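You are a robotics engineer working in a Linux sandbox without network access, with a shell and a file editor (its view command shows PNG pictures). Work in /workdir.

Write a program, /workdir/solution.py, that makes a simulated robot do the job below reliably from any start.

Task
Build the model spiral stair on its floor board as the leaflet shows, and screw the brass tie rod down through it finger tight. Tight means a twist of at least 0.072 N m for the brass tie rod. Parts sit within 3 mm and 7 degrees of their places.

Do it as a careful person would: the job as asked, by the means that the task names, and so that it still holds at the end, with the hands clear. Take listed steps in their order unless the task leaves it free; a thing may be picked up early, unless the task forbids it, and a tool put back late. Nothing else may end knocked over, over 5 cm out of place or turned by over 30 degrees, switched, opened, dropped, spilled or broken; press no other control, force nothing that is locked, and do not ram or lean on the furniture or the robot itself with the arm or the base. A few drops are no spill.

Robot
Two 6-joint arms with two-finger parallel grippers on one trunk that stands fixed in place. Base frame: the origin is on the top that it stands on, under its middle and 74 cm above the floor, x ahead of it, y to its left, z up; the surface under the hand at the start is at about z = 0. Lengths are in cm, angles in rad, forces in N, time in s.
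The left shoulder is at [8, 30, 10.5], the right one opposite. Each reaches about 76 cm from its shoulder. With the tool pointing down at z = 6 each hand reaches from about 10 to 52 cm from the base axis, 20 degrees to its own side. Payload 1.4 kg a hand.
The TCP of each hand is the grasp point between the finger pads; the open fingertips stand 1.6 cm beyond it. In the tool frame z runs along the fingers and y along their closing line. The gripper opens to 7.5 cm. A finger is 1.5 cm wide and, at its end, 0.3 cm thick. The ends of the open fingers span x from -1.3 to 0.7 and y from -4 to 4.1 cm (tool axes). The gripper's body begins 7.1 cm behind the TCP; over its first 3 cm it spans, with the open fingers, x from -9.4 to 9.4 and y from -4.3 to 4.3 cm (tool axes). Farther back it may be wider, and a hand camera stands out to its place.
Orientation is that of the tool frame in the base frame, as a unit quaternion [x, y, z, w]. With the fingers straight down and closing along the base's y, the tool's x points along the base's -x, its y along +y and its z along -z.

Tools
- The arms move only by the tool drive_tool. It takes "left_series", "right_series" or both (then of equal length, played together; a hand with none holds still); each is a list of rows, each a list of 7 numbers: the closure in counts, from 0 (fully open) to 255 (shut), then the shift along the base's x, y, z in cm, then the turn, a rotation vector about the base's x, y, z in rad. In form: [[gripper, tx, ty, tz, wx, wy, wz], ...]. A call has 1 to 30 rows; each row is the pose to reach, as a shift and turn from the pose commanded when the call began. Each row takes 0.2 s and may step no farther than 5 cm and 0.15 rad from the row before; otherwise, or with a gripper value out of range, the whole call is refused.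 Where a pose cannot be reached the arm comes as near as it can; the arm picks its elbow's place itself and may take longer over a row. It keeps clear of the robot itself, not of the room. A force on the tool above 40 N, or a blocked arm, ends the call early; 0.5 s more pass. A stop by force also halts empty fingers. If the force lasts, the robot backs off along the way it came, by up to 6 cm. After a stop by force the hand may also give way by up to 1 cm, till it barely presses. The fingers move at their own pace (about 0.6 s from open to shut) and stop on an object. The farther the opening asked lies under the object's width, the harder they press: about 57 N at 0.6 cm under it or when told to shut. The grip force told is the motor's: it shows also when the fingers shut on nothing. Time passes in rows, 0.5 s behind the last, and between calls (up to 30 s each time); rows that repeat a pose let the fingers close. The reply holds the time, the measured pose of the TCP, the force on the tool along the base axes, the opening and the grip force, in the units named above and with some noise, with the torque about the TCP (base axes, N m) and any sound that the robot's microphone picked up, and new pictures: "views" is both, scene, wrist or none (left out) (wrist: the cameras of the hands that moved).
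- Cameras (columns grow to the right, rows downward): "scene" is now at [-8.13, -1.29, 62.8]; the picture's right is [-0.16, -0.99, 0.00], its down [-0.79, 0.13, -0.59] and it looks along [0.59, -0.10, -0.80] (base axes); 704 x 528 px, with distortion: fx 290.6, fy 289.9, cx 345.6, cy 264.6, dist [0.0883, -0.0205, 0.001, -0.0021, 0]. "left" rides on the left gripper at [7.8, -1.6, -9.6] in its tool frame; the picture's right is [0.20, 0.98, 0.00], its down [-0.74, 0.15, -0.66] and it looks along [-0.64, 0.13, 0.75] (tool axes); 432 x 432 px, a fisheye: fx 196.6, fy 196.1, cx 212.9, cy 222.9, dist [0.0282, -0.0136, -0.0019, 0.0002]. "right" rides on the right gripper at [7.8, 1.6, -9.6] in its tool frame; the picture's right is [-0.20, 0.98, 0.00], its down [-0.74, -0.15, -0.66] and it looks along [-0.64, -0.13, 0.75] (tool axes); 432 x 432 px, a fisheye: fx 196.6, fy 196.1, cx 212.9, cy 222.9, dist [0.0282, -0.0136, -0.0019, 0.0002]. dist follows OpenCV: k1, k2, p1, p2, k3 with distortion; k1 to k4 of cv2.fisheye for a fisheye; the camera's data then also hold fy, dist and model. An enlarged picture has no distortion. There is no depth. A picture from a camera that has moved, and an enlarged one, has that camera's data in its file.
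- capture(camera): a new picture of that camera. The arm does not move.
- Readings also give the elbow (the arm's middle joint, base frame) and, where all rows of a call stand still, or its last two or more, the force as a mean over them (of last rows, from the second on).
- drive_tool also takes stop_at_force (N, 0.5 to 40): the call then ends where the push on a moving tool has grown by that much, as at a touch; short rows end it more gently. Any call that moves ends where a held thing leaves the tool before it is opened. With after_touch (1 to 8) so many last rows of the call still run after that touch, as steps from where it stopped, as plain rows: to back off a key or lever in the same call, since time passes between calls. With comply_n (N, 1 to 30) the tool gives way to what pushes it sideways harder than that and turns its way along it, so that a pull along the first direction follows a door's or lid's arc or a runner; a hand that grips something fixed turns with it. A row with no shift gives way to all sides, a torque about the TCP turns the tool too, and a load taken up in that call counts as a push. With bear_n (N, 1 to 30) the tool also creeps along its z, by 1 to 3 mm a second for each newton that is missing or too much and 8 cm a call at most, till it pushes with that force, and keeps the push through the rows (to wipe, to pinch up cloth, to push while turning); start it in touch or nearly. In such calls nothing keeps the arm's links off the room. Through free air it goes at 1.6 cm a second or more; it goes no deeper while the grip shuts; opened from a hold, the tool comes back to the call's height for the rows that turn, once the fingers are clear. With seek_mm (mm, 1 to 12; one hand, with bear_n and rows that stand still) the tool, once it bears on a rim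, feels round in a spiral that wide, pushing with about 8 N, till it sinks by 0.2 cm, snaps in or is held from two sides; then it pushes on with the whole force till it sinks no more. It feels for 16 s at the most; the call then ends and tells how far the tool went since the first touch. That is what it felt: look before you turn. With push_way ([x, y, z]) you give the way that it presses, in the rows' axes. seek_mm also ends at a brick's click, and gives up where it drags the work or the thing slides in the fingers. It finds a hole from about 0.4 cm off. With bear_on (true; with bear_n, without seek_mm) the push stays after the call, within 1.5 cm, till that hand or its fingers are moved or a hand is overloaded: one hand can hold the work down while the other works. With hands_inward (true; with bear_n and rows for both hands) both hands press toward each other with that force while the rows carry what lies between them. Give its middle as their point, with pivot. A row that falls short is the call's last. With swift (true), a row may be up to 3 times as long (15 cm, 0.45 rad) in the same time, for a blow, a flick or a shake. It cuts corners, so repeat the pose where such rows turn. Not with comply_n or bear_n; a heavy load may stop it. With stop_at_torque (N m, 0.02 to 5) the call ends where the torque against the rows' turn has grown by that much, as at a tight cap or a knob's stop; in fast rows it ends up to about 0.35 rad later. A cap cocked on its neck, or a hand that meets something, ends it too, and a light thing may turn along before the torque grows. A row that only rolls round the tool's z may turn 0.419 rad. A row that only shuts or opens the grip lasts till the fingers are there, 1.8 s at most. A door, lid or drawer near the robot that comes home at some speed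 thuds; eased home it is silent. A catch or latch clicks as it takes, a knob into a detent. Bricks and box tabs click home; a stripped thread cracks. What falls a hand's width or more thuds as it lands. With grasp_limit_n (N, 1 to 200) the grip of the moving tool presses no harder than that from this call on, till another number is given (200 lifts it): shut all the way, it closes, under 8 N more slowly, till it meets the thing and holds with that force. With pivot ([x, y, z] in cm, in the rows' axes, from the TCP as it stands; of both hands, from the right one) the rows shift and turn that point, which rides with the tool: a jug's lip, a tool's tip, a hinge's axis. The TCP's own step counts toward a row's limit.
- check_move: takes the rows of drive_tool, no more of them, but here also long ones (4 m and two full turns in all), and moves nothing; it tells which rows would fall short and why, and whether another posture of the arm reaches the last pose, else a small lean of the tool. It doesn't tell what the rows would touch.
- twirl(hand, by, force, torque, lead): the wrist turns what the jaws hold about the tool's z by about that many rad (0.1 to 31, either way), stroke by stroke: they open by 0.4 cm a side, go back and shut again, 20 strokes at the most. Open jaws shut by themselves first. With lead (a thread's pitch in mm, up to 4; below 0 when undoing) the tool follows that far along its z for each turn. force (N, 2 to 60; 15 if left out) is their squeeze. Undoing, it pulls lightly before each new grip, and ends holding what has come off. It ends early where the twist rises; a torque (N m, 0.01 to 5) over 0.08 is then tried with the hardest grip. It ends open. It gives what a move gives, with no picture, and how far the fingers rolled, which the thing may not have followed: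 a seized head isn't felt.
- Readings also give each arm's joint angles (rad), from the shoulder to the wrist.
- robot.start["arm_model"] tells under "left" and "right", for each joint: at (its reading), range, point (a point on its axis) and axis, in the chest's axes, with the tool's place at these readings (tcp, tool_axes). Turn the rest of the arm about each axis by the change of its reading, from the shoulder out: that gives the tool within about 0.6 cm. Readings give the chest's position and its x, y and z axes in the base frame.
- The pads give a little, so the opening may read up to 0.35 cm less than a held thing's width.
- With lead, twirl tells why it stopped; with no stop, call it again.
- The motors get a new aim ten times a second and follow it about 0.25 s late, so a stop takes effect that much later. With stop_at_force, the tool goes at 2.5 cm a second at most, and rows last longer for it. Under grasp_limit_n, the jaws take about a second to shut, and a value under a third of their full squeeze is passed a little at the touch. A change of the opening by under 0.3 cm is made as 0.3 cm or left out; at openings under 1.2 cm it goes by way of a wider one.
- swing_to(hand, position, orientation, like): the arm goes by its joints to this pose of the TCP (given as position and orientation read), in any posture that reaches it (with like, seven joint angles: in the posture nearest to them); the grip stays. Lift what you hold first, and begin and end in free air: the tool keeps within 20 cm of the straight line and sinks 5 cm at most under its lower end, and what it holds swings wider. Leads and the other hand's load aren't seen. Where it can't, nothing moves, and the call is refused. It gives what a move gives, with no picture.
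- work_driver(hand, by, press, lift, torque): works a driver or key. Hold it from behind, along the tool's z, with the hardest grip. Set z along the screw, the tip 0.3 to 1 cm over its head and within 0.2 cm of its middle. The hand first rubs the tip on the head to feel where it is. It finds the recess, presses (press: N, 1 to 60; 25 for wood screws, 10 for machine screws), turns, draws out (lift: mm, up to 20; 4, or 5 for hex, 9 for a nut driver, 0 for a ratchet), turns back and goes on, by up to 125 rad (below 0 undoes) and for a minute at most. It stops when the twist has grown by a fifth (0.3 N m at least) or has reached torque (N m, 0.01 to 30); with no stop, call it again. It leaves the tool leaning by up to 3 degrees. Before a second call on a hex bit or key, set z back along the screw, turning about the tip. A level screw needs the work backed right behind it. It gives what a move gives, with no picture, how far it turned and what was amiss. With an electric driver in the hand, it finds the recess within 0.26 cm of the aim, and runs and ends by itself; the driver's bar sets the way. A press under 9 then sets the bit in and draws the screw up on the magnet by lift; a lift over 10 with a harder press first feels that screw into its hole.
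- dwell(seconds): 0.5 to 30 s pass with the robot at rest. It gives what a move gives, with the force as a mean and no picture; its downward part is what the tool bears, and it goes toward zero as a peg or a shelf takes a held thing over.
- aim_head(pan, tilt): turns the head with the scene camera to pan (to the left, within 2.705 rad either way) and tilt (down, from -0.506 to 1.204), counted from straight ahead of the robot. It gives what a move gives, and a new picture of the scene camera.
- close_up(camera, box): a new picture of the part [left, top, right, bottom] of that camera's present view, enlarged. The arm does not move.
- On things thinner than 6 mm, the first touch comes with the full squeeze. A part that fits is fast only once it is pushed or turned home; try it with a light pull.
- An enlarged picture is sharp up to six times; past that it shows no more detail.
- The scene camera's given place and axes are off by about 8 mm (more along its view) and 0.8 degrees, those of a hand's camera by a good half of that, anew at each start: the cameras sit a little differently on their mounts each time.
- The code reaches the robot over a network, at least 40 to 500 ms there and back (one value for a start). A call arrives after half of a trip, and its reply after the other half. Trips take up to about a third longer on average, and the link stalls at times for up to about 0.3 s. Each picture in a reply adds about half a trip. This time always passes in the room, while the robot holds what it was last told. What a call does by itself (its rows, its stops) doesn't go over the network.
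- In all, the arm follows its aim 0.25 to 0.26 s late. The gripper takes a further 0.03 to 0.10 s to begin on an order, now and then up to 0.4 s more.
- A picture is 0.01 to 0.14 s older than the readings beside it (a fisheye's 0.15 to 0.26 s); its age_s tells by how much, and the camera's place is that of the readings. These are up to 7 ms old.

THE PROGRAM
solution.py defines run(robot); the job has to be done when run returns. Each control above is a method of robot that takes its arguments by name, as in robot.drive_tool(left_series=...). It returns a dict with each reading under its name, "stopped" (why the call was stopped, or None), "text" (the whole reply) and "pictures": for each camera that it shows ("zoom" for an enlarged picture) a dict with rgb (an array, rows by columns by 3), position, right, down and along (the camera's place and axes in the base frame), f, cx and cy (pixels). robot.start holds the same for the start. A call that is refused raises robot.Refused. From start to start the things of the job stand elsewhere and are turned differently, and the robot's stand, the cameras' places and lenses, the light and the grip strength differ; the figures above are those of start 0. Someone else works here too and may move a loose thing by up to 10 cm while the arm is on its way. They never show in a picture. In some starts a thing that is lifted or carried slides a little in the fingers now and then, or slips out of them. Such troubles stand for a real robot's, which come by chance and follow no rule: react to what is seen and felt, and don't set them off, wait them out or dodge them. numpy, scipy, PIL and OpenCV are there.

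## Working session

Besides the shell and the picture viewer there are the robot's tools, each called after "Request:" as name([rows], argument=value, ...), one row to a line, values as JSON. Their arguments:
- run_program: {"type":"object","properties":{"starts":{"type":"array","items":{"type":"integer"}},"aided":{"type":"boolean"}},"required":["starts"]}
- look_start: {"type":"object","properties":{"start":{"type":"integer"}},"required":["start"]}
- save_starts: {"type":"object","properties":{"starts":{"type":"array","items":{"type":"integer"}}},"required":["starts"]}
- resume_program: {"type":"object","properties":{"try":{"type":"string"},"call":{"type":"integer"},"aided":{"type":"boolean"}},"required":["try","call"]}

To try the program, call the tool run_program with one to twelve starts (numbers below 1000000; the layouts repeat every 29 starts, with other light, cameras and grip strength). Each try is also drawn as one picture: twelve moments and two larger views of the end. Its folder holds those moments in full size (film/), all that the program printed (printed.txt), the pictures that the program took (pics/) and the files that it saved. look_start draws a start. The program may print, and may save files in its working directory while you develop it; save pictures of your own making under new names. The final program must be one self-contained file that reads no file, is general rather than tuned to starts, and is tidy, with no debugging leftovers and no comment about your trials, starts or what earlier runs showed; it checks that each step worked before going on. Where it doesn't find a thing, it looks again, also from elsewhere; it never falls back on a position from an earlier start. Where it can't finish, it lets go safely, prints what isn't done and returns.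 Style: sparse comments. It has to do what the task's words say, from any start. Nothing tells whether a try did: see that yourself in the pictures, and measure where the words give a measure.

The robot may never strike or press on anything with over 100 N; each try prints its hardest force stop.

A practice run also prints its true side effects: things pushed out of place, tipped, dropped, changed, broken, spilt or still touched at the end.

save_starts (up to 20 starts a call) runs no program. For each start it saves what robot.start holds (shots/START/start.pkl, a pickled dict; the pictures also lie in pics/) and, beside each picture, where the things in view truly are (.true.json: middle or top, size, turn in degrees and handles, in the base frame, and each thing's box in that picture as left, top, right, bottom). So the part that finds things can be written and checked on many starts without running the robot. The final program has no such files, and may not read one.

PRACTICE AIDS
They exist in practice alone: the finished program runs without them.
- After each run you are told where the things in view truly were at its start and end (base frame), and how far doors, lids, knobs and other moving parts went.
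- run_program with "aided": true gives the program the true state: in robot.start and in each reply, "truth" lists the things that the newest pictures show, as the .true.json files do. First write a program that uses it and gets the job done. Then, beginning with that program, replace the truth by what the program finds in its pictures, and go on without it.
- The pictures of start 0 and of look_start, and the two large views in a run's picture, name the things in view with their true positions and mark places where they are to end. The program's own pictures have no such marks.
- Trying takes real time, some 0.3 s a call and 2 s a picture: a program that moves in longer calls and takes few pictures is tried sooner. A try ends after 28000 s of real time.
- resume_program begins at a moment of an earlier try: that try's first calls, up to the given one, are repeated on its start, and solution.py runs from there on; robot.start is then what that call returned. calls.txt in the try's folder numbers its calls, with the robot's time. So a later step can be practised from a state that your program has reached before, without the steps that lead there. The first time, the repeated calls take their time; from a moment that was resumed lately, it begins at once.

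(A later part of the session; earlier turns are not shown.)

```bash
cd /workdir; cat src/f_5screw.py; cat src/f_6job.py
```

```text
# ---------------------------------------------------------------- screwing the rod down

PITCH, TIGHT = 0.07, 0.13


def turning_grasp(yaw, tilt):
    """As knob_grasp, but with the fingertips above the knob's underside, clear of the column."""
    R = tool_axes(yaw, tilt)
    return pose(R, polar(-0.2, yaw, ROD_SHAFT + 0.37) - R @ [0.4, 0, 1.6])


class Crank:
    """One hand's way round the knob, clockwise from the first yaw to the last."""

    def __init__(self, world, arm, tilt, yaws):
        self.world, self.arm, self.tilt = world, arm, tilt
        self.first, self.middle, self.last = np.linspace(*yaws, 3)

    @property
    def yaw(self):
        return heading(self.arm.tool @ inv(turning_grasp(0, self.tilt)))

    def grasp(self, yaw, height=0.0):
        return raised(self.world.rod.T, height) @ turning_grasp(yaw, self.tilt)

    def swing(self, goal, height=0.0, hop=0.0, stride=0.12, **options):
        """Goes round to a yaw at a height over the grasp, and by hop higher on the way."""
        shares = np.linspace(0, 1, 2 + int(abs(goal - self.yaw) / stride))[1:]
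        yaws, heights = self.yaw + shares * (goal - self.yaw), height + np.interp(shares, [0.7, 1], [hop, 0])
        qs = self.arm.solve(np.array([self.grasp(*place) for place in zip(yaws, heights)]))
        if not self.arm.chain.spare(qs).min() > -0.02:
            raise Halted('the knob is out of reach')
        self.arm.follow(qs, **options)

    def shut(self, yaw, force, height=0.0, width=1.45):
        """Grips; tells whether the fingers hold something of this width."""
        self.arm.settle(self.grasp(yaw, height), near=(0.15, 0.15, 0.11), angle=0.035, rounds=3)
        self.arm.grip(0, force)
        return abs(self.arm.gap - width) < 0.2

    def stroke(self, press):
        """Turns the gripped knob; tells whether the twist ended that."""
        try:
            self.swing(self.last, -press, stride=0.09, stop_at_torque=TIGHT)
        except Halted as stop:
            if 'torque' in str(stop):
                return True
            if 'left the tool' not in str(stop):
                raise
        return False


class Screwer(Threader):
    straightened = 0

    def plan_turn(self, depth):
        """The widest run of yaws through which a hand can turn the knob, and reach so far below it."""
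        plans = []
        stages = [pose(None, self.world.board.T[:3, 3] + (TOP - ROD_SHAFT + h) * UP) for h in (-depth, 0.4, 1.3)]
        for arm, tilt in itertools.product(self.arms, (0.3, 0.4, 0.45, 0.5, 0.6, 0.7)):
            room = self.round_column(arm, 1.5 + 2.5 * depth)
            cost = effort(arm, room, stages, np.array([turning_grasp(yaw, tilt) for yaw in YAWS]))
            for i, j in itertools.combinations(range(len(YAWS)), 2):
                if j - i > 2:
                    plans.append((cost[i:j + 1].max() + 6 * tilt - min(j - i, 10), arm, tilt, YAWS[[j, i]]))
        cost, *plan = min(plans, key=lambda p: p[0])
        DBG.say('turn plan', cost, plan[0].side, plan[1], np.degrees(plan[2]))  #D
        if np.isinf(cost):
            raise Halted('the knob is out of reach')
        return Crank(self.world, *plan)

    def sight_knob(self, arm, reach=0.5):
        """Corrects the arm by the knob; gives the gap between the knob and the column."""
        world = self.world
        stair, rod = world.stair_model(), inv(world.board.T) @ world.rod.T
        views = [arm.look()]
        B = self.fit_stair(arm, views, [arm.body(), (ROD.solids, inv(arm.tool) @ world.rod.T)], reach)[0]
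        views.append(arm.look(apply(B @ rod, KNOB_BOX), 1.3))
        B, share, _ = fit(stair, B, views, [arm.body(), (ROD.solids, B @ rod)], 0.25)
        B = self.mouth(B, views, [arm.body(), (ROD.solids, B @ rod)], 0.3) @ pose(None, -TOP * UP)
        local, others = [v.moved(inv(B)) for v in views], [(arm.body()[0], inv(B)), (stair, np.eye(4))]
        rod, own, _ = fit_rod(rod, local, others, reach * 0.6, sigma=(0.02, 0.02, 1, 1e-4, 1e-4, 1e-4))
        knob = apply(rod, ROD_SHAFT * UP)
        DBG.say('sight knob', knob - TOP * UP, 'in hand', apply(B @ rod, [0, 0, ROD_SHAFT + 0.55]), share, own, 'innov', between(arm.tool @ raised(B, 0) @ pose(None, TOP * UP), raised(world.board.T, TOP)) * U)  #D
        DBG.draw('knob', views, [(ROD.solids, B @ rod), (stair, B)], [arm.body()])  #D
        DBG.keep('knob', views, L=B @ rod, B=B, gap=arm.gap)  #D
        if share < 0.45 or own < 0.4:
            raise Halted('the knob is not to be seen')
        arm.anchor(B @ pose(None, knob * [1, 1, 0]), world.board.T)
        return knob[2] - TOP

    def sight_twist(self, arm):
        """How far the landing is turned from its place, by a hand camera."""
        world, view, turns = self.world, arm.look().moved(arm.tool), []
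        things = [world.board] + world.stacked(TREADS + 1)
        for thing in things[0], things[-1]:
            hiding = [(arm.body()[0], arm.tool), world.rod.body] + [t.body for t in things if t is not thing]
            T, share, _ = max((fit(thing.kind.solids, thing.T @ pose(rz(turn)), [view], hiding, 0.3, sigma=(0.1, 0.1, 0.1, 0.005, 0.005, 0.1))
                               for turn in np.linspace(-0.2, 0.2, 9)), key=lambda f: f[2])
            DBG.say('sight twist', thing.kind.name, np.degrees(heading(inv(thing.T) @ T)), share)  #D
            if share < 0.5:
                raise Halted(f'the {thing.kind.name} is not to be seen')
            turns.append(heading(inv(thing.T) @ T))
        return turns[1] - turns[0]

    def believe(self, gap):
        self.world.rod.T = pose(None, self.world.board.T[:3, 3] + (TOP - ROD_SHAFT + max(gap, 0)) * UP)
        return gap

    def reach_knob(self, depth=0.0):
        """Takes a hand over the knob and once along its way round it; gives that way, and the gap under the knob."""
        crank = self.plan_turn(depth)
        arm, height = crank.arm, 0.7
        self.acquaint(arm)
        self.move(arm, crank.grasp(crank.middle, height) @ pose(None, -4 * UP))
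        self.believe(self.sight_knob(arm, 1.5))
        arm.line(crank.grasp(crank.middle, height), 1.2)
        self.sight_knob(arm)
        for yaw in np.linspace(crank.last, crank.first, 4):
            crank.swing(yaw, height)
            gap = self.sight_knob(arm)
        return crank, self.believe(gap)

    def screw(self):
        """Turns the knob in strokes till it lies on the column and twice running stops the hand by its twist."""
        crank, start = self.reach_knob()
        arm, gap, stops, turned, look = crank.arm, start, 0, 0.0, True
        save_state(self, 'crank')  #D
        while turned < 16 * 2 * np.pi:
            crank.swing(crank.first, hop=0.4)
            if look or gap < 0.2 or self.rng.random() < 0.3:
                gap = self.believe(0.5 * gap + 0.5 * self.sight_knob(arm))
            press = min(0.1 + 0.01 * turned, 0.3) if gap > start - 0.12 and gap > 0.3 else 0
            stopped = crank.shut(crank.first, 20 if gap > 0.2 else 40) and crank.stroke(press)
            angle = crank.first - crank.yaw
            DBG.say('STROKE', round(np.degrees(angle)), 'gap', gap, 'grip', arm.gap, arm.read('gripper_force'), 'stopped', stopped, 'M', arm.read('wrist_torque'), DBG.true('brass tie rod'), DBG.true('stair landing')[-1:], DBG.true('stair floor board'))  #D
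            arm.grip(OPEN, 20)
            stops = (stops * (angle < 0.35) + 1) * stopped
            if stops >= 2 and gap < 0.17:
                self.world.tight = True
                self.draw_back(arm)
                return
            if stops > 4:
                raise Halted('the tie rod binds before it is down')
            gap = self.believe(gap - PITCH * angle / (2 * np.pi))
            turned, look = turned + max(angle, 1.0), angle < crank.first - crank.last - 0.2
        raise Halted('the tie rod does not come tight')

    def straighten(self):
        """Slackens the rod, and turns the landing back to its place by its hub."""
        world, depth = self.world, 1.0
        self.straightened += 1
        if self.straightened > 6:
            raise Halted('the stair stays twisted')
        crank, gap = self.reach_knob(depth)
        arm, height, world.tight = crank.arm, -depth - max(gap, 0), False
        for _ in range(math.ceil(4 / (crank.first - crank.last)) if gap < 0.15 else 0):
            crank.swing(crank.last, hop=0.4)
            self.sight_knob(arm)
            if crank.shut(crank.last, 40):
                crank.swing(crank.first, stride=0.09)
            DBG.say('SLACKENED', np.degrees(crank.yaw - crank.last), arm.gap)  #D
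            arm.grip(OPEN, 20)
        crank.swing(crank.middle, hop=0.4)
        self.sight_knob(arm)
        arm.line(crank.grasp(crank.middle, height), 0.7)
        if crank.shut(crank.middle, 20, height, 1.95):
            for _ in range(4):
                twist = self.sight_twist(arm)
                DBG.say('STRAIGHTEN from', np.degrees(crank.yaw), 'by', -np.degrees(twist), arm.gap)  #D
                if abs(twist) < 0.025:
                    world.stack = [seat(level) for level in range(TREADS + 1)]
                    break
                crank.swing(crank.yaw - np.clip(twist, -0.1, 0.1), height, stride=0.03)
        DBG.say('STRAIGHTENED', np.degrees(crank.yaw), arm.gap)  #D
        arm.grip(OPEN, 20)
        self.draw_back(arm)
# ---------------------------------------------------------------- the whole job

class Builder(Screwer):
    SETBACKS = 16

    def __init__(self, robot):
        super().__init__(robot)
        self.troubles = (Halted, robot.Refused, ValueError)

    def advance(self):
        world, hold = self.world, self.world.held
        if hold is None:
            if len(world.stack) <= TREADS:
                self.step()
            elif not world.threaded:
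                self.take_rod()
            elif abs(world.twist) > min(0.08 + 0.01 * self.straightened, 0.115):
                self.straighten()
                self.survey()
            elif not world.tight:
                self.screw()
                self.survey()
            else:
                world.done = True
        elif hold.kind is ROD:
            self.insert_rod() if hold.failures < 5 else self.lay_rod()
        elif hold.spot is None and hold.kind is kind_at(len(world.stack)) and hold.failures < 2:
            if hold.failures:
                self.in_hand()
            self.place()
        else:
            self.set_down()

    def recover(self):
        """Opens empty fingers and draws both hands clear."""
        world, hold = self.world, self.world.held
        world.upset = True
        if hold:
            hold.failures += 1
            if hold.lost:
                world.held = None
                world.parts += [hold.thing] * (hold.kind is not ROD)
        for arm in self.arms:
            if world.load(arm) is None and abs(arm.gap - OPEN) > 0.3:
                arm.grip(OPEN)
            self.back_off(arm)

    def proceed(self):
        for _ in range(250):
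            try:
                self.advance()
            except Barred:
                DBG.say('BARRED', DBG.where())  #D
                if self.world.held:
                    self.world.held.failures += 1
            DBG.check(self)  #D
            if self.world.done:
                return
        raise Halted('it goes on for too long')

    def work(self):
        """Does the job, looking at everything anew after each setback; gives the trouble that ended it, if any."""
        trouble = earlier = None
        for _ in range(self.SETBACKS):
            try:
                if trouble:
                    self.recover()
                    if trouble == earlier and not self.world.held:
                        for arm in self.arms:
                            arm.forget()
                else:
                    self.wake()
                self.survey()
                self.proceed()
            except self.troubles as error:
                trouble, earlier = str(error), trouble
                DBG.say('SETBACK', trouble, DBG.where())  #D
                DBG.setback(self, trouble)  #D
            if self.world.done:
                return None
        return trouble

    def let_go(self):
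        hold = self.world.held
        if hold:
            self.lay_rod() if hold.kind is ROD else self.set_down()

    def withdraw(self):
        """Puts down what a hand may still hold, and takes both arms out of the way."""
        for action in [self.recover, self.let_go] * 3 + [functools.partial(self.park, arm) for arm in self.arms]:
            with contextlib.suppress(*self.troubles):
                action()


def run(robot):
    builder = Builder(robot)
    trouble = builder.work()
    builder.withdraw()
    if trouble:
        world = builder.world
        rod = 'tight' if world.tight else 'not tight' if world.threaded else 'not in the column'
        print(f'Not done ({trouble}): {len(world.stack)} of {TREADS + 1} parts are stacked, and the tie rod is {rod}.')
```

```bash
cd /workdir; grep -nE "SETBACK|BARRED|STROKE|STRAIGHT|SLACK|turn plan|sight twist|stack level" runs/051_start154/log.txt | cut -c1-260 | tail -120
```

```text
7:[16 17s] stack level 0 [ 3.73 -1.24  0.    0.    0.    5.5 ] 0.147 30
639:[404 581s] SETBACK a tread is gone pick:1941 < step:2152 < advance:2645 < proceed:2682 < work:2705
645:[411 588s] stack level 5 [ 0.57  0.31 -0.    0.    0.    3.55] 0.202 71
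646:[412 588s] stack level 4 [-0.43  0.44 -0.   -0.01 -0.01  0.35] 0.982 294
1236:[818 1082s] turn plan -3.828 right 0.5 [100.   0.]
1252:[846 1121s] STROKE 100 gap 0.484 grip 1.5 16.5 stopped False M [-0.12  0.02  0.01] [] [] []
1259:[855 1142s] STROKE 100 gap 0.454 grip 1.47 17.0 stopped False M [-0.04  0.    0.04] [] [] []
1265:[862 1159s] STROKE 100 gap 0.434 grip 1.47 17.0 stopped False M [-0.06  0.04  0.04] [] [] []
1271:[869 1177s] STROKE 100 gap 0.415 grip 1.47 16.7 stopped False M [-0.1   0.05  0.03] [] [] []
1278:[877 1196s] STROKE 100 gap 0.395 grip 1.47 16.3 stopped False M [-0.04 -0.03  0.01] [] [] []
1284:[884 1213s] STROKE 100 gap 0.376 grip 1.45 17.1 stopped False M [-0.1  -0.03  0.06] [] [] []
1288:[890 1229s] STROKE 100 gap 0.357 grip 1.47 16.7 stopped False M [-0.1   0.02  0.06] [] [] []
1292:[896 1246s] STROKE 100 gap 0.337 grip 1.47 16.2 stopped False M [0.   0.03 0.  ] [] [] []
1298:[903 1264s] STROKE 100 gap 0.318 grip 1.45 16.6 stopped False M [-0.08 -0.05  0.02] [] [] []
1302:[909 1280s] STROKE 100 gap 0.298 grip 1.45 16.4 stopped False M [-0.05  0.05 -0.04] [] [] []
1304:[914 1294s] STROKE 100 gap 0.279 grip 1.5 17.1 stopped False M [-0.02  0.   -0.01] [] [] []
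1308:[920 1310s] STROKE 100 gap 0.259 grip 1.47 16.2 stopped False M [-0.04  0.02  0.07] [] [] []
1310:[925 1324s] STROKE 100 gap 0.24 grip 1.45 16.7 stopped False M [-0.08 -0.02 -0.04] [] [] []
1312:[930 1340s] STROKE 100 gap 0.22 grip 1.47 17.0 stopped False M [-0.03  0.04  0.06] [] [] []
1314:[935 1354s] STROKE 100 gap 0.201 grip 1.5 16.3 stopped False M [ 0.03 -0.01  0.02] [] [] []
1319:[942 1371s] STROKE 100 gap 0.158 grip 1.45 32.6 stopped False M [ 0.01 -0.02  0.04] [] [] []
1322:[948 1386s] STROKE 100 gap 0.133 grip 1.43 37.0 stopped False M [-0.12 -0.01  0.07] [] [] []
1329:[956 1404s] STROKE 100 gap 0.12 grip 1.47 32.6 stopped False M [0.01 0.03 0.03] [] [] []
1334:[963 1420s] STROKE 100 gap 0.099 grip 1.43 35.3 stopped False M [0.01 0.   0.05] [] [] []
1337:[969 1436s] STROKE 100 gap 0.08 grip 1.43 36.5 stopped False M [-0.2   0.   -0.01] [] [] []
1345:[978 1453s] STROKE 100 gap 0.061 grip 1.45 33.0 stopped False M [-0.14 -0.05  0.06] [] [] []
1350:[985 1471s] STROKE 100 gap 0.056 grip 1.43 37.5 stopped False M [-0.03  0.    0.02] [] [] []
1353:[991 1487s] STROKE 100 gap 0.046 grip 1.43 33.9 stopped False M [-0.02 -0.02  0.06] [] [] []
1358:[998 1504s] STROKE 100 gap 0.039 grip 1.43 33.9 stopped False M [-0.12  0.05  0.09] [] [] []
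1361:[1004 1520s] STROKE 99 gap 0.035 grip 1.43 33.9 stopped False M [-0.1  -0.06  0.09] [] [] []
1367:[1012 1531s] STROKE 7 gap 0.032 grip 1.43 37.7 stopped True M [-0.06  0.12  0.05] [] [] []
1373:[1020 1540s] STROKE 16 gap 0.043 grip 1.43 31.6 stopped True M [ 0.    0.03 -0.03] [] [] []
1385:[1031 1550s] stack level 9 [-0.71 -0.94 -0.   -0.01  0.02 -8.59] 0.818 428
1390:[1032 1550s] turn plan -4.384 right 0.4 [100.   0.]
1403:[1058 1593s] SETBACK stopped in row 5 (right hand): the held thing left the tool; the commanded pose is now the measured one send:873 < follow:909 < swing:2487 < straighten:2615 < advance:2649 < proceed:2682 < work:2705
1410:[1067 1602s] stack level 9 [-0.89 -0.66 -0.   -0.07  0.03 -8.25] 0.828 434
1414:[1068 1602s] turn plan -4.157 right 0.5 [100.   0.]
1429:[1095 1647s] SLACKENED 99.903 1.36
1432:[1101 1660s] SLACKENED 98.995 1.45
1435:[1107 1673s] SLACKENED 99.425 1.43
1443:[1118 1686s] sight twist floor board -0.009 0.886
1444:[1118 1686s] sight twist landing -6.854 0.95
1445:[1118 1686s] STRAIGHTEN from 50.06 by 6.845 1.91
1446:[1120 1688s] sight twist floor board 0.207 0.813
1447:[1120 1688s] sight twist landing -5.557 0.944
1448:[1120 1688s] STRAIGHTEN from 54.954 by 5.764 1.89
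1449:[1122 1690s] sight twist floor board 0.1 0.858
1450:[1122 1690s] sight twist landing -5.777 0.96
1451:[1122 1690s] STRAIGHTEN from 59.632 by 5.877 1.89
1452:[1124 1693s] sight twist floor board 0.507 0.825
1453:[1124 1693s] sight twist landing -4.821 0.941
1454:[1124 1693s] STRAIGHTEN from 64.652 by 5.328 1.89
1455:[1125 1695s] STRAIGHTENED 69.576 1.89
1461:[1133 1705s] stack level 9 [-0.5  -0.59 -0.   -0.04 -0.01 -5.53] 0.836 422
1466:[1134 1705s] turn plan -4.007 right 0.5 [100.   0.]
1480:[1160 1740s] STROKE 6 gap 0.046 grip 1.43 34.5 stopped True M [-0.03  0.11  0.12] [] [] []
1488:[1169 1754s] STROKE 49 gap 0.045 grip 1.43 31.6 stopped True M [0.01 0.06 0.03] [] [] []
1492:[1176 1762s] STROKE 6 gap 0.039 grip 1.43 30.2 stopped True M [ 0.03 -0.01  0.06] [] [] []
1498:[1185 1773s] stack level 9 [-0.53 -0.66 -0.   -0.02  0.   -5.7 ] 0.828 413
```

```bash
cd /workdir; grep -nE "SETBACK|BARRED|turn plan|STOPPED" runs/051_start129/log.txt | cut -c1-260 | tail -40; cat src/f_4rod.py
```

```text
1035:[773 1301s] SETBACK the tie rod sticks in the column thread:2414 < insert_rod:2447 < advance:2657 < proceed:2682 < work:2705
1052:[785 1314s] turn plan -1.459 right 0.5 [ 90. -10.]
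1125:[941 1778s] STOPPED stopped in row 8 (right hand): the torque grew by the amount asked; the commanded pose is now the measured one
1129:[948 1788s] STOPPED stopped in row 3 (right hand): the torque grew by the amount asked; the commanded pose is now the measured one
# ---------------------------------------------------------------- the tie rod

YAWS = np.radians(np.arange(-180, 180, 10))
KNOB_BOX = block([-1.2, 1.2], [-1.2, 1.2], [ROD_SHAFT - 1.2, ROD_SHAFT + 2.4])
MOUTH_BOX = block([-1, 1], [-1, 1], [TOP, TOP + 1.5])


def knob_grasp(yaw, tilt):
    """The tool's pose in the rod's frame with the knob between the finger pads; steep fingers take it by their edge."""
    R = tool_axes(yaw, tilt)
    return pose(R, (ROD_SHAFT + 0.8) * UP - R @ [np.interp(tilt, [0.8, 0.9], [0, -0.25]), 0, 0.8])


class Threader(Stacker):
    def round_column(self, arm, radius=1.5):
        """The room, but for the rod and the column that it goes into."""
        world = self.world
        room = world.room(arm, world.things(world.rod))
        room.balls = room.balls[np.linalg.norm(room.balls[:, :2] - world.board.T[:2, 3], axis=1) > radius]
        return room

    def threading(self, arm, grasps, leeway):
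        """The effort of lowering the rod through the column with the best of these grasps, and its first and last yaw."""
        world, room = self.world, self.round_column(arm)
        axis = world.board.T[:3, 3]
        cost = np.array([effort(arm, room, [pose(None, axis + h * UP)], grasps, 0, leeway) for h in np.linspace(TOP + 0.6, ROD_REST + 0.3, 9)])
        sightline = axis - world.whole.eye
        in_the_way = np.clip(0.9 - np.abs(wrap(YAWS - math.atan2(sightline[1], sightline[0]))), 0, 1)
        plans = []
        for i, j in itertools.product(np.flatnonzero(np.isfinite(cost[0])), np.flatnonzero(np.isfinite(cost[-1]))):
            way = cost[np.arange(9), np.round(np.interp(np.arange(9), [1, 6], [i, j])).astype(int)]
            plans.append((way.max() + way.mean() + 15 * in_the_way[i] + 3 * in_the_way[j] + 0.1 * abs(i - j), tuple(YAWS[[i, j]])))
        return min(plans, default=(np.inf, None))

    def plan_rod(self, leeway=0.0):
        """The arm and the grasp with which to take the rod."""
        world, plans = self.world, []
        foot, lying = world.rod.T, world.rod.fallen
        for arm, tilt in itertools.product(self.arms, (0.6, 0.65, 0.7, 0.75, 0.8, 0.9, 1.0, 1.1, 1.2)):
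            grasps = np.array([knob_grasp(yaw, tilt) for yaw in YAWS])
            takes = knob_grasp(0, tilt)[None] if lying else grasps
            room = world.room(arm, world.things(world.rod))
            take = np.maximum(effort(arm, room, [raised(foot, h) for h in (0, 3, 7)], takes, 0, leeway * lying),
                              effort(arm, room, [foot], takes @ pose(None, -5 * UP), 0, leeway * lying))
            plans.append((take.min() + self.threading(arm, grasps, leeway)[0] + 10 * abs(tilt - 0.9), arm, takes[take.argmin()]))
        cost, arm, grasp = min(plans, key=lambda p: p[0])
        DBG.say('rod plan', cost, arm.side, 'tilt', math.acos(-grasp[2, 2]), 'yaw', np.degrees(math.atan2(grasp[1, 2], grasp[0, 2])))  #D
        if np.isinf(cost) and leeway > 0.5:
            raise Halted('the tie rod is out of reach')
        return self.plan_rod(leeway + 0.4) if np.isinf(cost) else (arm, grasp)

    def rod_views(self, arm, L):
        return [arm.look(), arm.look(apply(L, KNOB_BOX))]

    def sight_standing(self, arm):
        """The pose of the rod in its stand; None if that has been moved."""
        world = self.world
        view, tool = arm.look(), arm.tool
        rack = self.seek(arm, view, [arm.body()], RACK, world.stand.T)
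        moved = np.linalg.norm(between(tool @ rack, world.stand.T)[:2]) > 2.5
        world.put_rack(tool @ rack if moved else pose(rz(heading(tool @ rack)), world.stand.T[:3, 3]))
        DBG.say('rack', between(tool @ rack, world.stand.T) * U)  #D
        DBG.draw('rack', [view], [(RACK.solids, rack)], [arm.body()])  #D
        arm.anchor(rack, world.stand.T)
        if moved:
            return None
        L = inv(arm.tool) @ world.rod.T
        others = [arm.body(), (STAND.solids, rack)]
        views = self.rod_views(arm, L)
        L, share, _ = fit_rod(L, views, others, 0.6)
        DBG.say('rod', between(arm.tool @ L, world.rod.T) * U, share)  #D
        DBG.draw('rod', views, [(ROD.solids, L)], others)  #D
        if share < 0.4:
            raise Halted('the tie rod is not to be seen in its stand')
        return pose(onto(UP, (arm.tool @ L)[:3, 2]), (arm.tool @ L)[:3, 3])

    def sight_lying(self, arm):
        """The pose of the rod on the table, a little high so that the fingertips stay off that."""
        view, hiding, known = arm.look().moved(arm.tool), [(arm.body()[0], arm.tool)], self.world.rod.T
        middle = (known @ inv(ROD_LYING))[:2, 3]
        T = search(ROD.pattern, view, evidence(view, hiding), middle - 3, middle + 3, ROD_LYING, turns=180, most=1)[0][1]
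        T = fit_rod(T, [view], hiding, 0.75)[0]
        views = [view, arm.closer(apply(T, KNOB_BOX), 1.5)]
        T, share, _ = fit_rod(T, views, hiding, 0.3)
        DBG.say('lying', between(T, known) * U, share, apply(T, ROD_SHAFT * UP))  #D
        DBG.draw('lying', views, [(ROD.solids, T)], hiding)  #D
        if share < 0.6:
            arm.barred.append(arm.joints)
            raise Halted('the tie rod is not to be seen on the table')
        return raised(T @ pose(rz(math.atan2(-T[2, 1], -T[2, 0]))), 0.15)

    def take_rod(self):
        world = self.world
        arm, grasp = self.plan_rod()
        self.acquaint(arm)
        self.move(arm, world.rod.T @ grasp @ pose(None, -5 * UP))
        rod = self.sight_lying(arm) if world.rod.fallen else self.sight_standing(arm)
        if rod is None:
            return
        arm.line(rod @ grasp, 1.2)
        arm.settle(rod @ grasp, near=(0.07, 0.07, 0.08), angle=0.02)
        L = inv(arm.tool) @ rod
        arm.grip(0, 20)
        DBG.say('gripped rod', arm.gap, arm.read('gripper_force'))  #D
        if not 1.1 < arm.gap < 1.9:
            raise Halted('the grasp missed the knob')
        world.held, world.rod, world.rod_drawn = Hold(arm, world.rod, L), None, True
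        arm.line(raised(arm.tool, 7), 0.8)

    def lay_rod(self):
        """Lays the held rod on a bare place, tip first and with the knob as low as the hand can bring it."""
        world, hold = self.world, self.world.held
        arm, leans = hold.arm, np.array([1.5, 1.4, 1.25, 1.1])
        L = hold.L @ pose(rz(math.atan2(hold.L[2, 1], hold.L[2, 0])))
        grasps = np.array([pose(about(1, lean), ROD_LYING[:3, 3] + 0.3 * UP) @ inv(L) for lean in leans])
        room, foot = world.room(arm, world.things()), block(np.linspace(-11, 11, 12), [-3, 0, 3], [0])
        plans = [(cost, T @ grasp) for T in itertools.islice(self.bare_places(foot, world.things()), 200)
                 for cost, grasp in zip(effort(arm, room, [T, raised(T, 8)], grasps) - 20 * leans, grasps)]
        cost, goal = min(plans, key=lambda p: p[0])
        DBG.say('lay rod', cost, len(plans), (goal @ L)[:3, 3], (goal @ L)[:3, 2])  #D
        if np.isinf(cost):
            raise Halted('there is no place for the tie rod')
        self.move(arm, raised(goal, 8), goal)
        arm.line(goal, 0.8)
        arm.grip(OPEN)
        world.held = None
        arm.line(raised(goal, 8))
        self.survey()

    def rod_in_hand(self):
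        """The held rod's pose in the tool's frame, with its heading that of the hand."""
        hold = self.world.held
        arm = hold.arm
        views = self.rod_views(arm, hold.L) + [arm.look(apply(hold.L, block([-1, 1], [-1, 1], [-1, 1.5])))]
        L, share, _ = fit_rod(hold.L, views, [arm.body()], 0.6)
        DBG.say('rod held', between(hold.L, L) * U, share, arm.gap)  #D
        DBG.draw('rodheld', views, [(ROD.solids, L)], [arm.body()])  #D
        DBG.keep('rodheld', views, L=L, gap=arm.gap)  #D
        if share < 0.55 or hold.lost:
            raise Halted('the tie rod is not in the fingers as it should be')
        hold.L = L @ pose(rz(math.atan2(L[2, 1], L[2, 0])))
        return hold.L

    def mouth(self, B, views, others, reach=0.15):
        """The top of the loose column, with the board's axes, near the board's pose B."""
        stair, n = self.world.stair_model(), len(LANDING.solids)
        rest = stair[:-n] + stair[2 - n:], B
        top = fit(LANDING.solids[:2], B @ self.world.stack[-1], views, others + [rest], reach, sigma=[reach / 3] * 3 + [1e-4] * 3)[0]
        return pose(B[:3, :3], apply(top, RISE * UP))

    def sight_rod(self, arm, L, reach=0.5, correct=True):
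        """The held rod and the column's mouth, both in the tool's frame."""
        world = self.world
        stair, B = world.stair_model(), inv(arm.tool) @ world.board.T
        views = self.rod_views(arm, L)
        B = fit(stair, B, views[:1], [arm.body(), (ROD.solids, L)], reach)[0]
        views.append(arm.look(apply(B, MOUTH_BOX), 1.0))
        L, held, _ = fit_rod(L, views, [arm.body(), (stair, B)], 0.3)
        others = [arm.body(), (ROD.solids, L)]
        B, share, _ = fit(stair, B, views, others, 0.25)
        M = self.mouth(B, views, others)
        DBG.say('sight rod', show(inv(M) @ L), 'mouth', (inv(B) @ M)[:3, 3], 'knob', apply(L, [0, 0, ROD_SHAFT + 0.55]), held, share, 'innov', between(arm.tool @ M, raised(world.board.T, TOP)) * U, 'F', arm.read('contact_force'))  #D
        DBG.draw('sightrod', views, [(ROD.solids, L), (stair, B)], [arm.body()])  #D
        DBG.keep('sightrod', views, L=L, B=B, M=M, gap=arm.gap)  #D
        if min(held, share) < 0.5 or world.held.lost:
            raise Halted('the tie rod or the column is not to be seen')
        if correct:
            arm.anchor(B, world.board.T)
        return L, M

    def second_sight(self, arm, L, M, top):
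        """The held rod, turned about its knob to where both cameras agree that the tip is; None if they don't."""
        rod, seen = inv(M) @ L, self.world.watch(top)
        if seen is None:
            return None
        view, top = seen
        B, hiding = top @ inv(self.world.stack[-1]), self.world.arm_bodies()[:-1]
        N = self.mouth(B, [view], hiding + [(ROD.solids, raised(B, TOP) @ rod)])
        tip, eye = rod[:3, 3], apply(inv(N), view.eye)
        others, fits = hiding + [(self.world.stair_model(), B)], []
        for aside in np.outer([0, -0.3, 0.3, -0.6, 0.6], unit(np.cross(UP, eye))):
            fits.append(fit_rod(N @ pose(None, aside) @ rod, [view], others, 0.5, sigma=(1, 1, 1, 0.02, 0.02, 0.02)))
            if fits[-1][1] > 0.85:
                break
        far, share, _ = max(fits, key=lambda f: f[2])
        other = (inv(N) @ far)[:3, 3]
        ray, across = unit(other - eye), unit(np.cross(UP, apply(inv(M), arm.camera.eye)))
        hidden = np.isfinite(cast(hiding, view.eye, unit(N[:3, 3] - view.eye)[None])[0][0])
        DBG.say('   second sight', other, share, hidden, len(fits))  #D
        DBG.draw('far', [view], [(ROD.solids, far)], hiding)  #D
        DBG.keep('far', [view], T=far, N=N, guess=N @ rod)  #D
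        if share < 0.6 or hidden or np.linalg.norm(np.cross(ray, other - tip)) > 1.0:
            return None
        hand = np.outer(across, across) / 0.05 ** 2 + np.diag(1 / np.square([0.5, 0.5, 0.12]))
        scene = (np.eye(3) - np.outer(ray, ray)) / 0.04 ** 2
        tip = np.linalg.solve(hand + scene, hand @ tip + scene @ other)
        return M @ pose(onto(rod[:3, 2], apply(rod, ROD_SHAFT * UP) - tip) @ rod[:3, :3], tip)

    def enter(self, yaw, top):
        """Pecks at the column's mouth till the tip is in it."""
        hold = self.world.held
        arm = hold.arm
        for attempt in range(8):
            aside = self.rng.normal(size=3) * [1, 1, 0] * 0.04 * max(attempt - 1, 0)
            for _ in range(7):
                near, M = self.sight_rod(arm, hold.L)
                both = self.second_sight(arm, near, M, top)
                hold.L = L = near if both is None else both
                mouth, drift = (arm.tool @ M)[:3, 3] + aside, arm.dip(L)[1][:3]
                tip = (arm.tool @ L)[:3, 3] - mouth
                miss = np.linalg.norm(tip + tip[2] * drift)
                DBG.say('   tip', tip, 'miss', miss)  #D
                if miss < 0.1 and tip[2] < 0.7:
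                    break
                if tip[2] < 0.15:
                    arm.lower(L, tip[2] - 0.5)
                goal = pose(rz(yaw), mouth - (0.4 if miss < 0.4 else 0.9) * drift)
                arm.settle(goal, L, (0.05, 0.05, 0.13), (0.03, 0.03, 0.2), 4)
            else:
                continue
            for _ in range(3):
                left = (arm.tool @ L)[2, 3] - mouth[2] + 0.6
                if left > 0.15:
                    arm.lower(L, min(left, 0.5))
            now, M = self.sight_rod(arm, L, correct=False)
            depth = -(inv(M) @ now)[2, 3]
            if depth > 0.3:
                return
            arm.lower(L, -0.5 - max(depth, 0))
        raise Halted('the tie rod will not go into the column')

    def thread(self, yaws, rest):
        """Lowers the rod through the loose column, steering so that its top stays where it stood."""
        world, top, steer, stalls = self.world, rest, np.zeros(6), 0
        hold, arm = world.held, world.held.arm
        mouth, to_mouth = raised(pose(None, world.board.T[:3, 3]), TOP), pose(None, RISE * UP)
        aim = (arm.tool @ hold.L)[2, 3]
        for _ in range(25):
            L, along = hold.L, pose(None, (TOP - aim) * UP)
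            goal = nudge(mouth, steer) @ pose(rz(np.interp(aim, [ROD_REST + 4.2, TOP - 0.6], yaws[::-1])))
            arm.line(goal @ inv(L @ along), 0.6)
            arm.settle(goal, L @ along, (0.13, 0.13, 0.5), (0.02, 0.02, 0.2), 3)
            views = self.rod_views(arm, L)
            now, share, _ = fit_rod(L, views, [arm.body(), (world.stair_model(), inv(arm.tool) @ world.board.T)], 0.3)
            slip = apply(inv(L) @ now, ROD_SHAFT * UP) - ROD_SHAFT * UP
            if share > 0.5 and abs(slip[2]) > 0.15:
                hold.L = L @ pose(None, slip[2] * UP)
            height = (arm.tool @ hold.L)[2, 3]
            seen, lean = world.watch(top, 0.8), np.zeros(6)
            if seen:
                top = seen[1]
                lean = between(rest @ to_mouth, top @ to_mouth) * [1, 1, 0, 1, 1, 0]
            DBG.say('thread', aim, height, 'lean', lean * U, 'steer', steer * U, 'slip', slip, share, 'F', arm.read('contact_force'))  #D
            steer -= lean * ([0.7] * 3 + [0.5 * (height < TOP - 3)] * 3)
            stalls += height > aim + 0.8
            if stalls > 3 or hold.lost:
                break
            if np.linalg.norm(lean[:2]) < 0.35:
                if height < ROD_REST + 0.55:
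                    return
                aim = max(ROD_REST + 0.2, min(aim, height) - (1.5 if height > TOP - 2 else 2.5))
        raise Halted('the tie rod sticks in the column')

    def bed(self):
        """Sets the rod's tip down on the thread, since even a short drop can throw the loose column over."""
        arm, L = self.world.held.arm, self.world.held.L
        for depth in (0.3, 0.3, 0.5, 0.7):
            before = (arm.tool @ L)[2, 3]
            arm.lower(L, depth)
            height = (arm.tool @ L)[2, 3]
            DBG.say('bed', before, height, arm.read('contact_force'))  #D
            if height < ROD_REST - 0.3 or before - height < 0.1 * depth and (depth > 0.3 or height < ROD_REST + 0.1):
                break
        arm.send([arm.joints])

    def insert_rod(self):
        world = self.world
        arm, L = world.held.arm, self.rod_in_hand()
        grasps = np.array([pose(rz(yaw)) @ inv(L) for yaw in YAWS])
        yaws = next(filter(None, (self.threading(arm, grasps, leeway)[1] for leeway in (0, 0.3, 0.6, 1, 1.3))), None)
        DBG.say('threading', yaws and np.degrees(yaws))  #D
        if yaws is None:
            raise Halted('the column is out of reach')
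        top = world.board.T @ world.stack[-1]
        earlier = world.watch(top, 0.8)
        over = [pose(rz(yaws[0]) @ about(1, -lean), world.board.T[:3, 3] + (TOP + 2.1) * UP) @ inv(L) for lean in (0, 0.07, 0.14)]
        self.move(arm, max(over, key=lambda T: min(arm.chain.spare(arm.solve(T)), 0.08)))
        world.held.L = self.sight_rod(arm, self.rod_in_hand(), 1.5)[0]
        seen = world.watch(top, 0.8) or earlier
        if seen is None:
            raise Halted('the column is not where it was')
        save_state(self, 'over')  #D
        self.enter(yaws[0], seen[1])
        try:
            self.thread(yaws, seen[1])
            self.bed()
        finally:
            arm.grip(2.1, 20)
            arm.grip(OPEN)
            world.held, world.rod = None, Thing(ROD, pose(None, world.board.T[:3, 3] + ROD_REST * UP))
        DBG.say('RELEASED', world.watch(seen[1], 0.8) and DBG.true('brass tie rod'), DBG.true('stair landing'))  #D
        self.draw_back(arm)
```

```bash
cd /workdir; cat src/c_models.py; ls runs/051_start154 | grep -v "^d0" | head -40; ls runs/051_start154 | tail -60 | head -60
```

```text
# ---------------------------------------------------------------- the parts and the gripper

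STEP_TURN, RISE, SPIGOT = math.radians(30), 1.49, 0.6
FIRST_TURN, FLOOR_Z, PEDESTAL_Z = math.radians(150), 2.0, 3.19
TREADS, HUB = 9, 1.507
HUB_MIDDLE = HUB / 2 * UP
TOP = PEDESTAL_Z + (TREADS + 1) * RISE
ROD_SHAFT, ROD_FOOT, ROD_REST, STAND_Z = 15.8, 0.6, 2.75, 5.4
ROD_LYING = pose(about(1, 1.53), [-9, 0, 0.15])


def capped(top, side):
    return lambda n: top if n[2] > 0.3 else side


def bore(z):
    return Solid(turned([(0.222, z - 0.01), (0.222, z + 0.003)], 20), BORE)


def spigot(z, turn):
    profile = [(0.503, z), (0.503, z + SPIGOT - 0.125), (0.396, z + SPIGOT)]
    return [Solid(turned(profile, 4, turn + np.pi / 4), capped(STEEL, SHINY)), bore(z + SPIGOT)]


def hub(z0, z1, paint=BLACK):
    return Solid(turned([(0.993, z0), (0.993, z1 - 0.055), (0.946, z1)]), paint)


def plate(a0, a1):
    arc = np.linspace(a0, a1, 2 + int((a1 - a0) / 0.1))
    return [Solid([polar(r, a, z) for z in heights for r, angles in ((5.61, arc), (0.62, (a0, a1))) for a in angles], paint)
            for heights, paint in (((0.12, 0.34), capped(WOOD, EDGE)), ((0, 0.12), BLACK))]


def railing(posts, angles, heights):
    line = [polar(6.0, a, z) for a, z in zip(angles, heights)]
    solids = [Solid(tube(a, b, 0.139, 20), WOOD) for a, b in zip(line, line[1:])]
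    for a in posts:
        solids.append(Solid(tube(polar(6.0, a, 0.3), polar(6.0, a, np.interp(a, angles, heights)), 0.094, 20), BLACK))
        solids.append(Solid(block([5.5, 6.12], [-0.13, 0.13], [0, 0.3]) @ rz(a).T, BLACK, outline=False))
    return solids


def tread_model():
    angles = np.linspace(-0.236, 0.236, 5)
    return ([hub(0, HUB)] + spigot(HUB, STEP_TURN) + plate(-STEP_TURN / 2, STEP_TURN / 2)
            + railing([0], angles, 5.785 + RISE * angles / STEP_TURN))


def landing_model():
    angles = np.r_[np.linspace(-0.236, 0.264, 5), np.linspace(0.39, 1.01, 6)]
    return ([hub(0, HUB, capped(SLATE, BLACK)), bore(HUB)] + plate(-STEP_TURN / 2, 2 * STEP_TURN)
            + railing([0, 0.436, 0.873], angles, np.minimum(5.785 + RISE * angles / STEP_TURN, 6.55)))


def board_model():
    mat = block([3.4, 6.77], [-1.08, 1.08], [FLOOR_Z, FLOOR_Z + 0.05]) @ rz(math.radians(115.4)).T
    return [Solid(block([-9, 9], [-8.98, 8.93], [0, FLOOR_Z]), capped(FLOOR, PLINTH)),
            Solid(block([7.97, 9], [-9, 8.97], [FLOOR_Z, 6.27]), WALL),
            Solid(block([-2.03, 7.97], [-9, -7.95], [FLOOR_Z, 6.27]), WALL),
            Solid(mat, RED),
            Solid(turned([(1.285, FLOOR_Z), (1.285, FLOOR_Z + 0.22), (0.95, FLOOR_Z + 0.25)]), BLACK),
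            hub(FLOOR_Z, PEDESTAL_Z + 0.015)] + spigot(PEDESTAL_Z + 0.015, FIRST_TURN)


@functools.lru_cache(None)
def gripper_model(gap):
    tip = [[0.4, -0.038, 1.6], [0.4, 0.259, 1.6], [-0.894, -0.072, 1.312], [-0.894, 0.078, 1.312]]
    middle = [[0.409, 0.093, -0.951], [0.409, 0.746, -0.951], [-2.955, 0.075, -0.951], [-2.955, 0.375, -0.951]]
    root = [[0.45, 0.29, -4.8], [0.444, 2.405, -4.8], [-6.46, 0.326, -4.8], [-6.46, 2.2, -4.8]]
    carrier = block([-8.5, 0.7], [0.1, 2.5], [-7, -4.6])
    solids = [Solid((np.array(points) + [0, gap / 2, 0]) * [1, side, 1], HAND, outline)
              for side in (-1, 1) for points, outline in ((tip + middle, True), (middle + root, True), (carrier, False))]
    return solids + [Solid(block([-9.4, 0.9], [-4.5, 4.5], [-10, -6.3]), HAND, outline=False)]


def rod_model():
    shaft = [(0.19, 0.25 - ROD_SHAFT), (0.19, 0)]
    knob = [(0.74, 0), (0.8, 0.07), (0.8, 1.12), (0.28, 1.29)]
    finial = [(0.28, 1.29), (0.44, 1.58), (0.44, 1.86), (0.07, 2.2)]
    point = Solid(turned([(0.07, 0), (0.18, 0.25)], 24), BLACK, outline=False)
    return [Solid(turned(profile, 24) + ROD_SHAFT * UP, BRASS) for profile in (shaft, knob, finial)] + [point]


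def stand_model():
    return [Solid(block([-2, 2], [-2, 2], [0.5, STAND_Z]), BLOCK), Solid(block([-2.9, 2.9], [-2.9, 2.9], [0, 0.5]), BLOCK)]


def seat(level):
    """Where the part of this level belongs, in the board's frame."""
    return pose(rz(FIRST_TURN + level * STEP_TURN), [0, 0, PEDESTAL_Z + level * RISE])


def dots(solids, cell):
    """Balls, as rows of place and radius, that cover the solids' surfaces."""
    points = []
    for s in solids:
        corners = s.points[ConvexHull(s.points).simplices]
        n = int(2 * s.radius / cell * 2) + 2
        mix = np.array([[i, j, n - i - j] for i in range(n + 1) for j in range(n + 1 - i)]) / n
        points.append((mix @ corners).reshape(-1, 3))
    points = np.vstack(points)
    points = points[points[:, 2] > 0.01]
    _, group = np.unique(np.floor(points / cell + 0.5), axis=0, return_inverse=True)
    count = np.bincount(group.ravel())
    return np.c_[np.stack([np.bincount(group.ravel(), c) / count for c in points.T], 1), np.full(len(count), 0.35 * cell)]


def carried(T, balls):
    return np.c_[apply(T, balls[:, :3]), balls[:, 3]]


def placed(solids, T):
    """The solids moved by T, to be joined to others as one model."""
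    copies = [copy.copy(s) for s in solids]
    for s in copies:
        s.points, s.centre, s.normals = apply(T, s.points), apply(T, s.centre), s.normals @ T[:3, :3].T
        s.offsets = s.offsets + s.normals @ T[:3, 3]
    return copies
calls.txt
d1002_knob.jpg
d1008_knob.jpg
d1016_knob.jpg
d1029_find.jpg
d1031_level.jpg
d1032_column.jpg
d1032_watch.jpg
d1036_knob.jpg
d1039_knob.jpg
d1042_knob.jpg
d1045_knob.jpg
d1048_knob.jpg
d1051_knob.jpg
d1054_knob.jpg
d1065_find.jpg
d1067_level.jpg
d1068_column.jpg
d1068_watch.jpg
d1072_knob.jpg
d1075_knob.jpg
d1078_knob.jpg
d1081_knob.jpg
d1084_knob.jpg
d1087_knob.jpg
d1090_knob.jpg
d1099_knob.jpg
d1105_knob.jpg
d1111_knob.jpg
d1131_find.jpg
d1133_level.jpg
d1134_column.jpg
d1134_watch.jpg
d1138_knob.jpg
d1141_knob.jpg
d1144_knob.jpg
d1147_knob.jpg
d1150_knob.jpg
d1153_knob.jpg
d1156_knob.jpg
d1084_knob.jpg
d1087_knob.jpg
d1090_knob.jpg
d1099_knob.jpg
d1105_knob.jpg
d1111_knob.jpg
d1131_find.jpg
d1133_level.jpg
d1134_column.jpg
d1134_watch.jpg
d1138_knob.jpg
d1141_knob.jpg
d1144_knob.jpg
d1147_knob.jpg
d1150_knob.jpg
d1153_knob.jpg
d1156_knob.jpg
d1164_knob.jpg
d1173_knob.jpg
d1183_find.jpg
d1185_level.jpg
d1186_column.jpg
d1186_watch.jpg
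data.pkl
film
film.png
log.txt
pics
printed.txt
solution.py
state_0040.pkl
state_0094.pkl
state_0124.pkl
state_0138.pkl
state_0152.pkl
state_0195.pkl
state_0209.pkl
state_0223.pkl
state_0273.pkl
state_0319.pkl
state_0335.pkl
state_0401.pkl
state_0404.pkl
state_0461.pkl
state_0507.pkl
state_0548.pkl
state_0587.pkl
state_0625.pkl
state_0640.pkl
state_0643.pkl
state_0657.pkl
state_0660.pkl
state_0697.pkl
state_0818.pkl
state_1032.pkl
state_1058.pkl
state_1134.pkl
state_1186.pkl
state_crank.pkl
state_over.pkl
```

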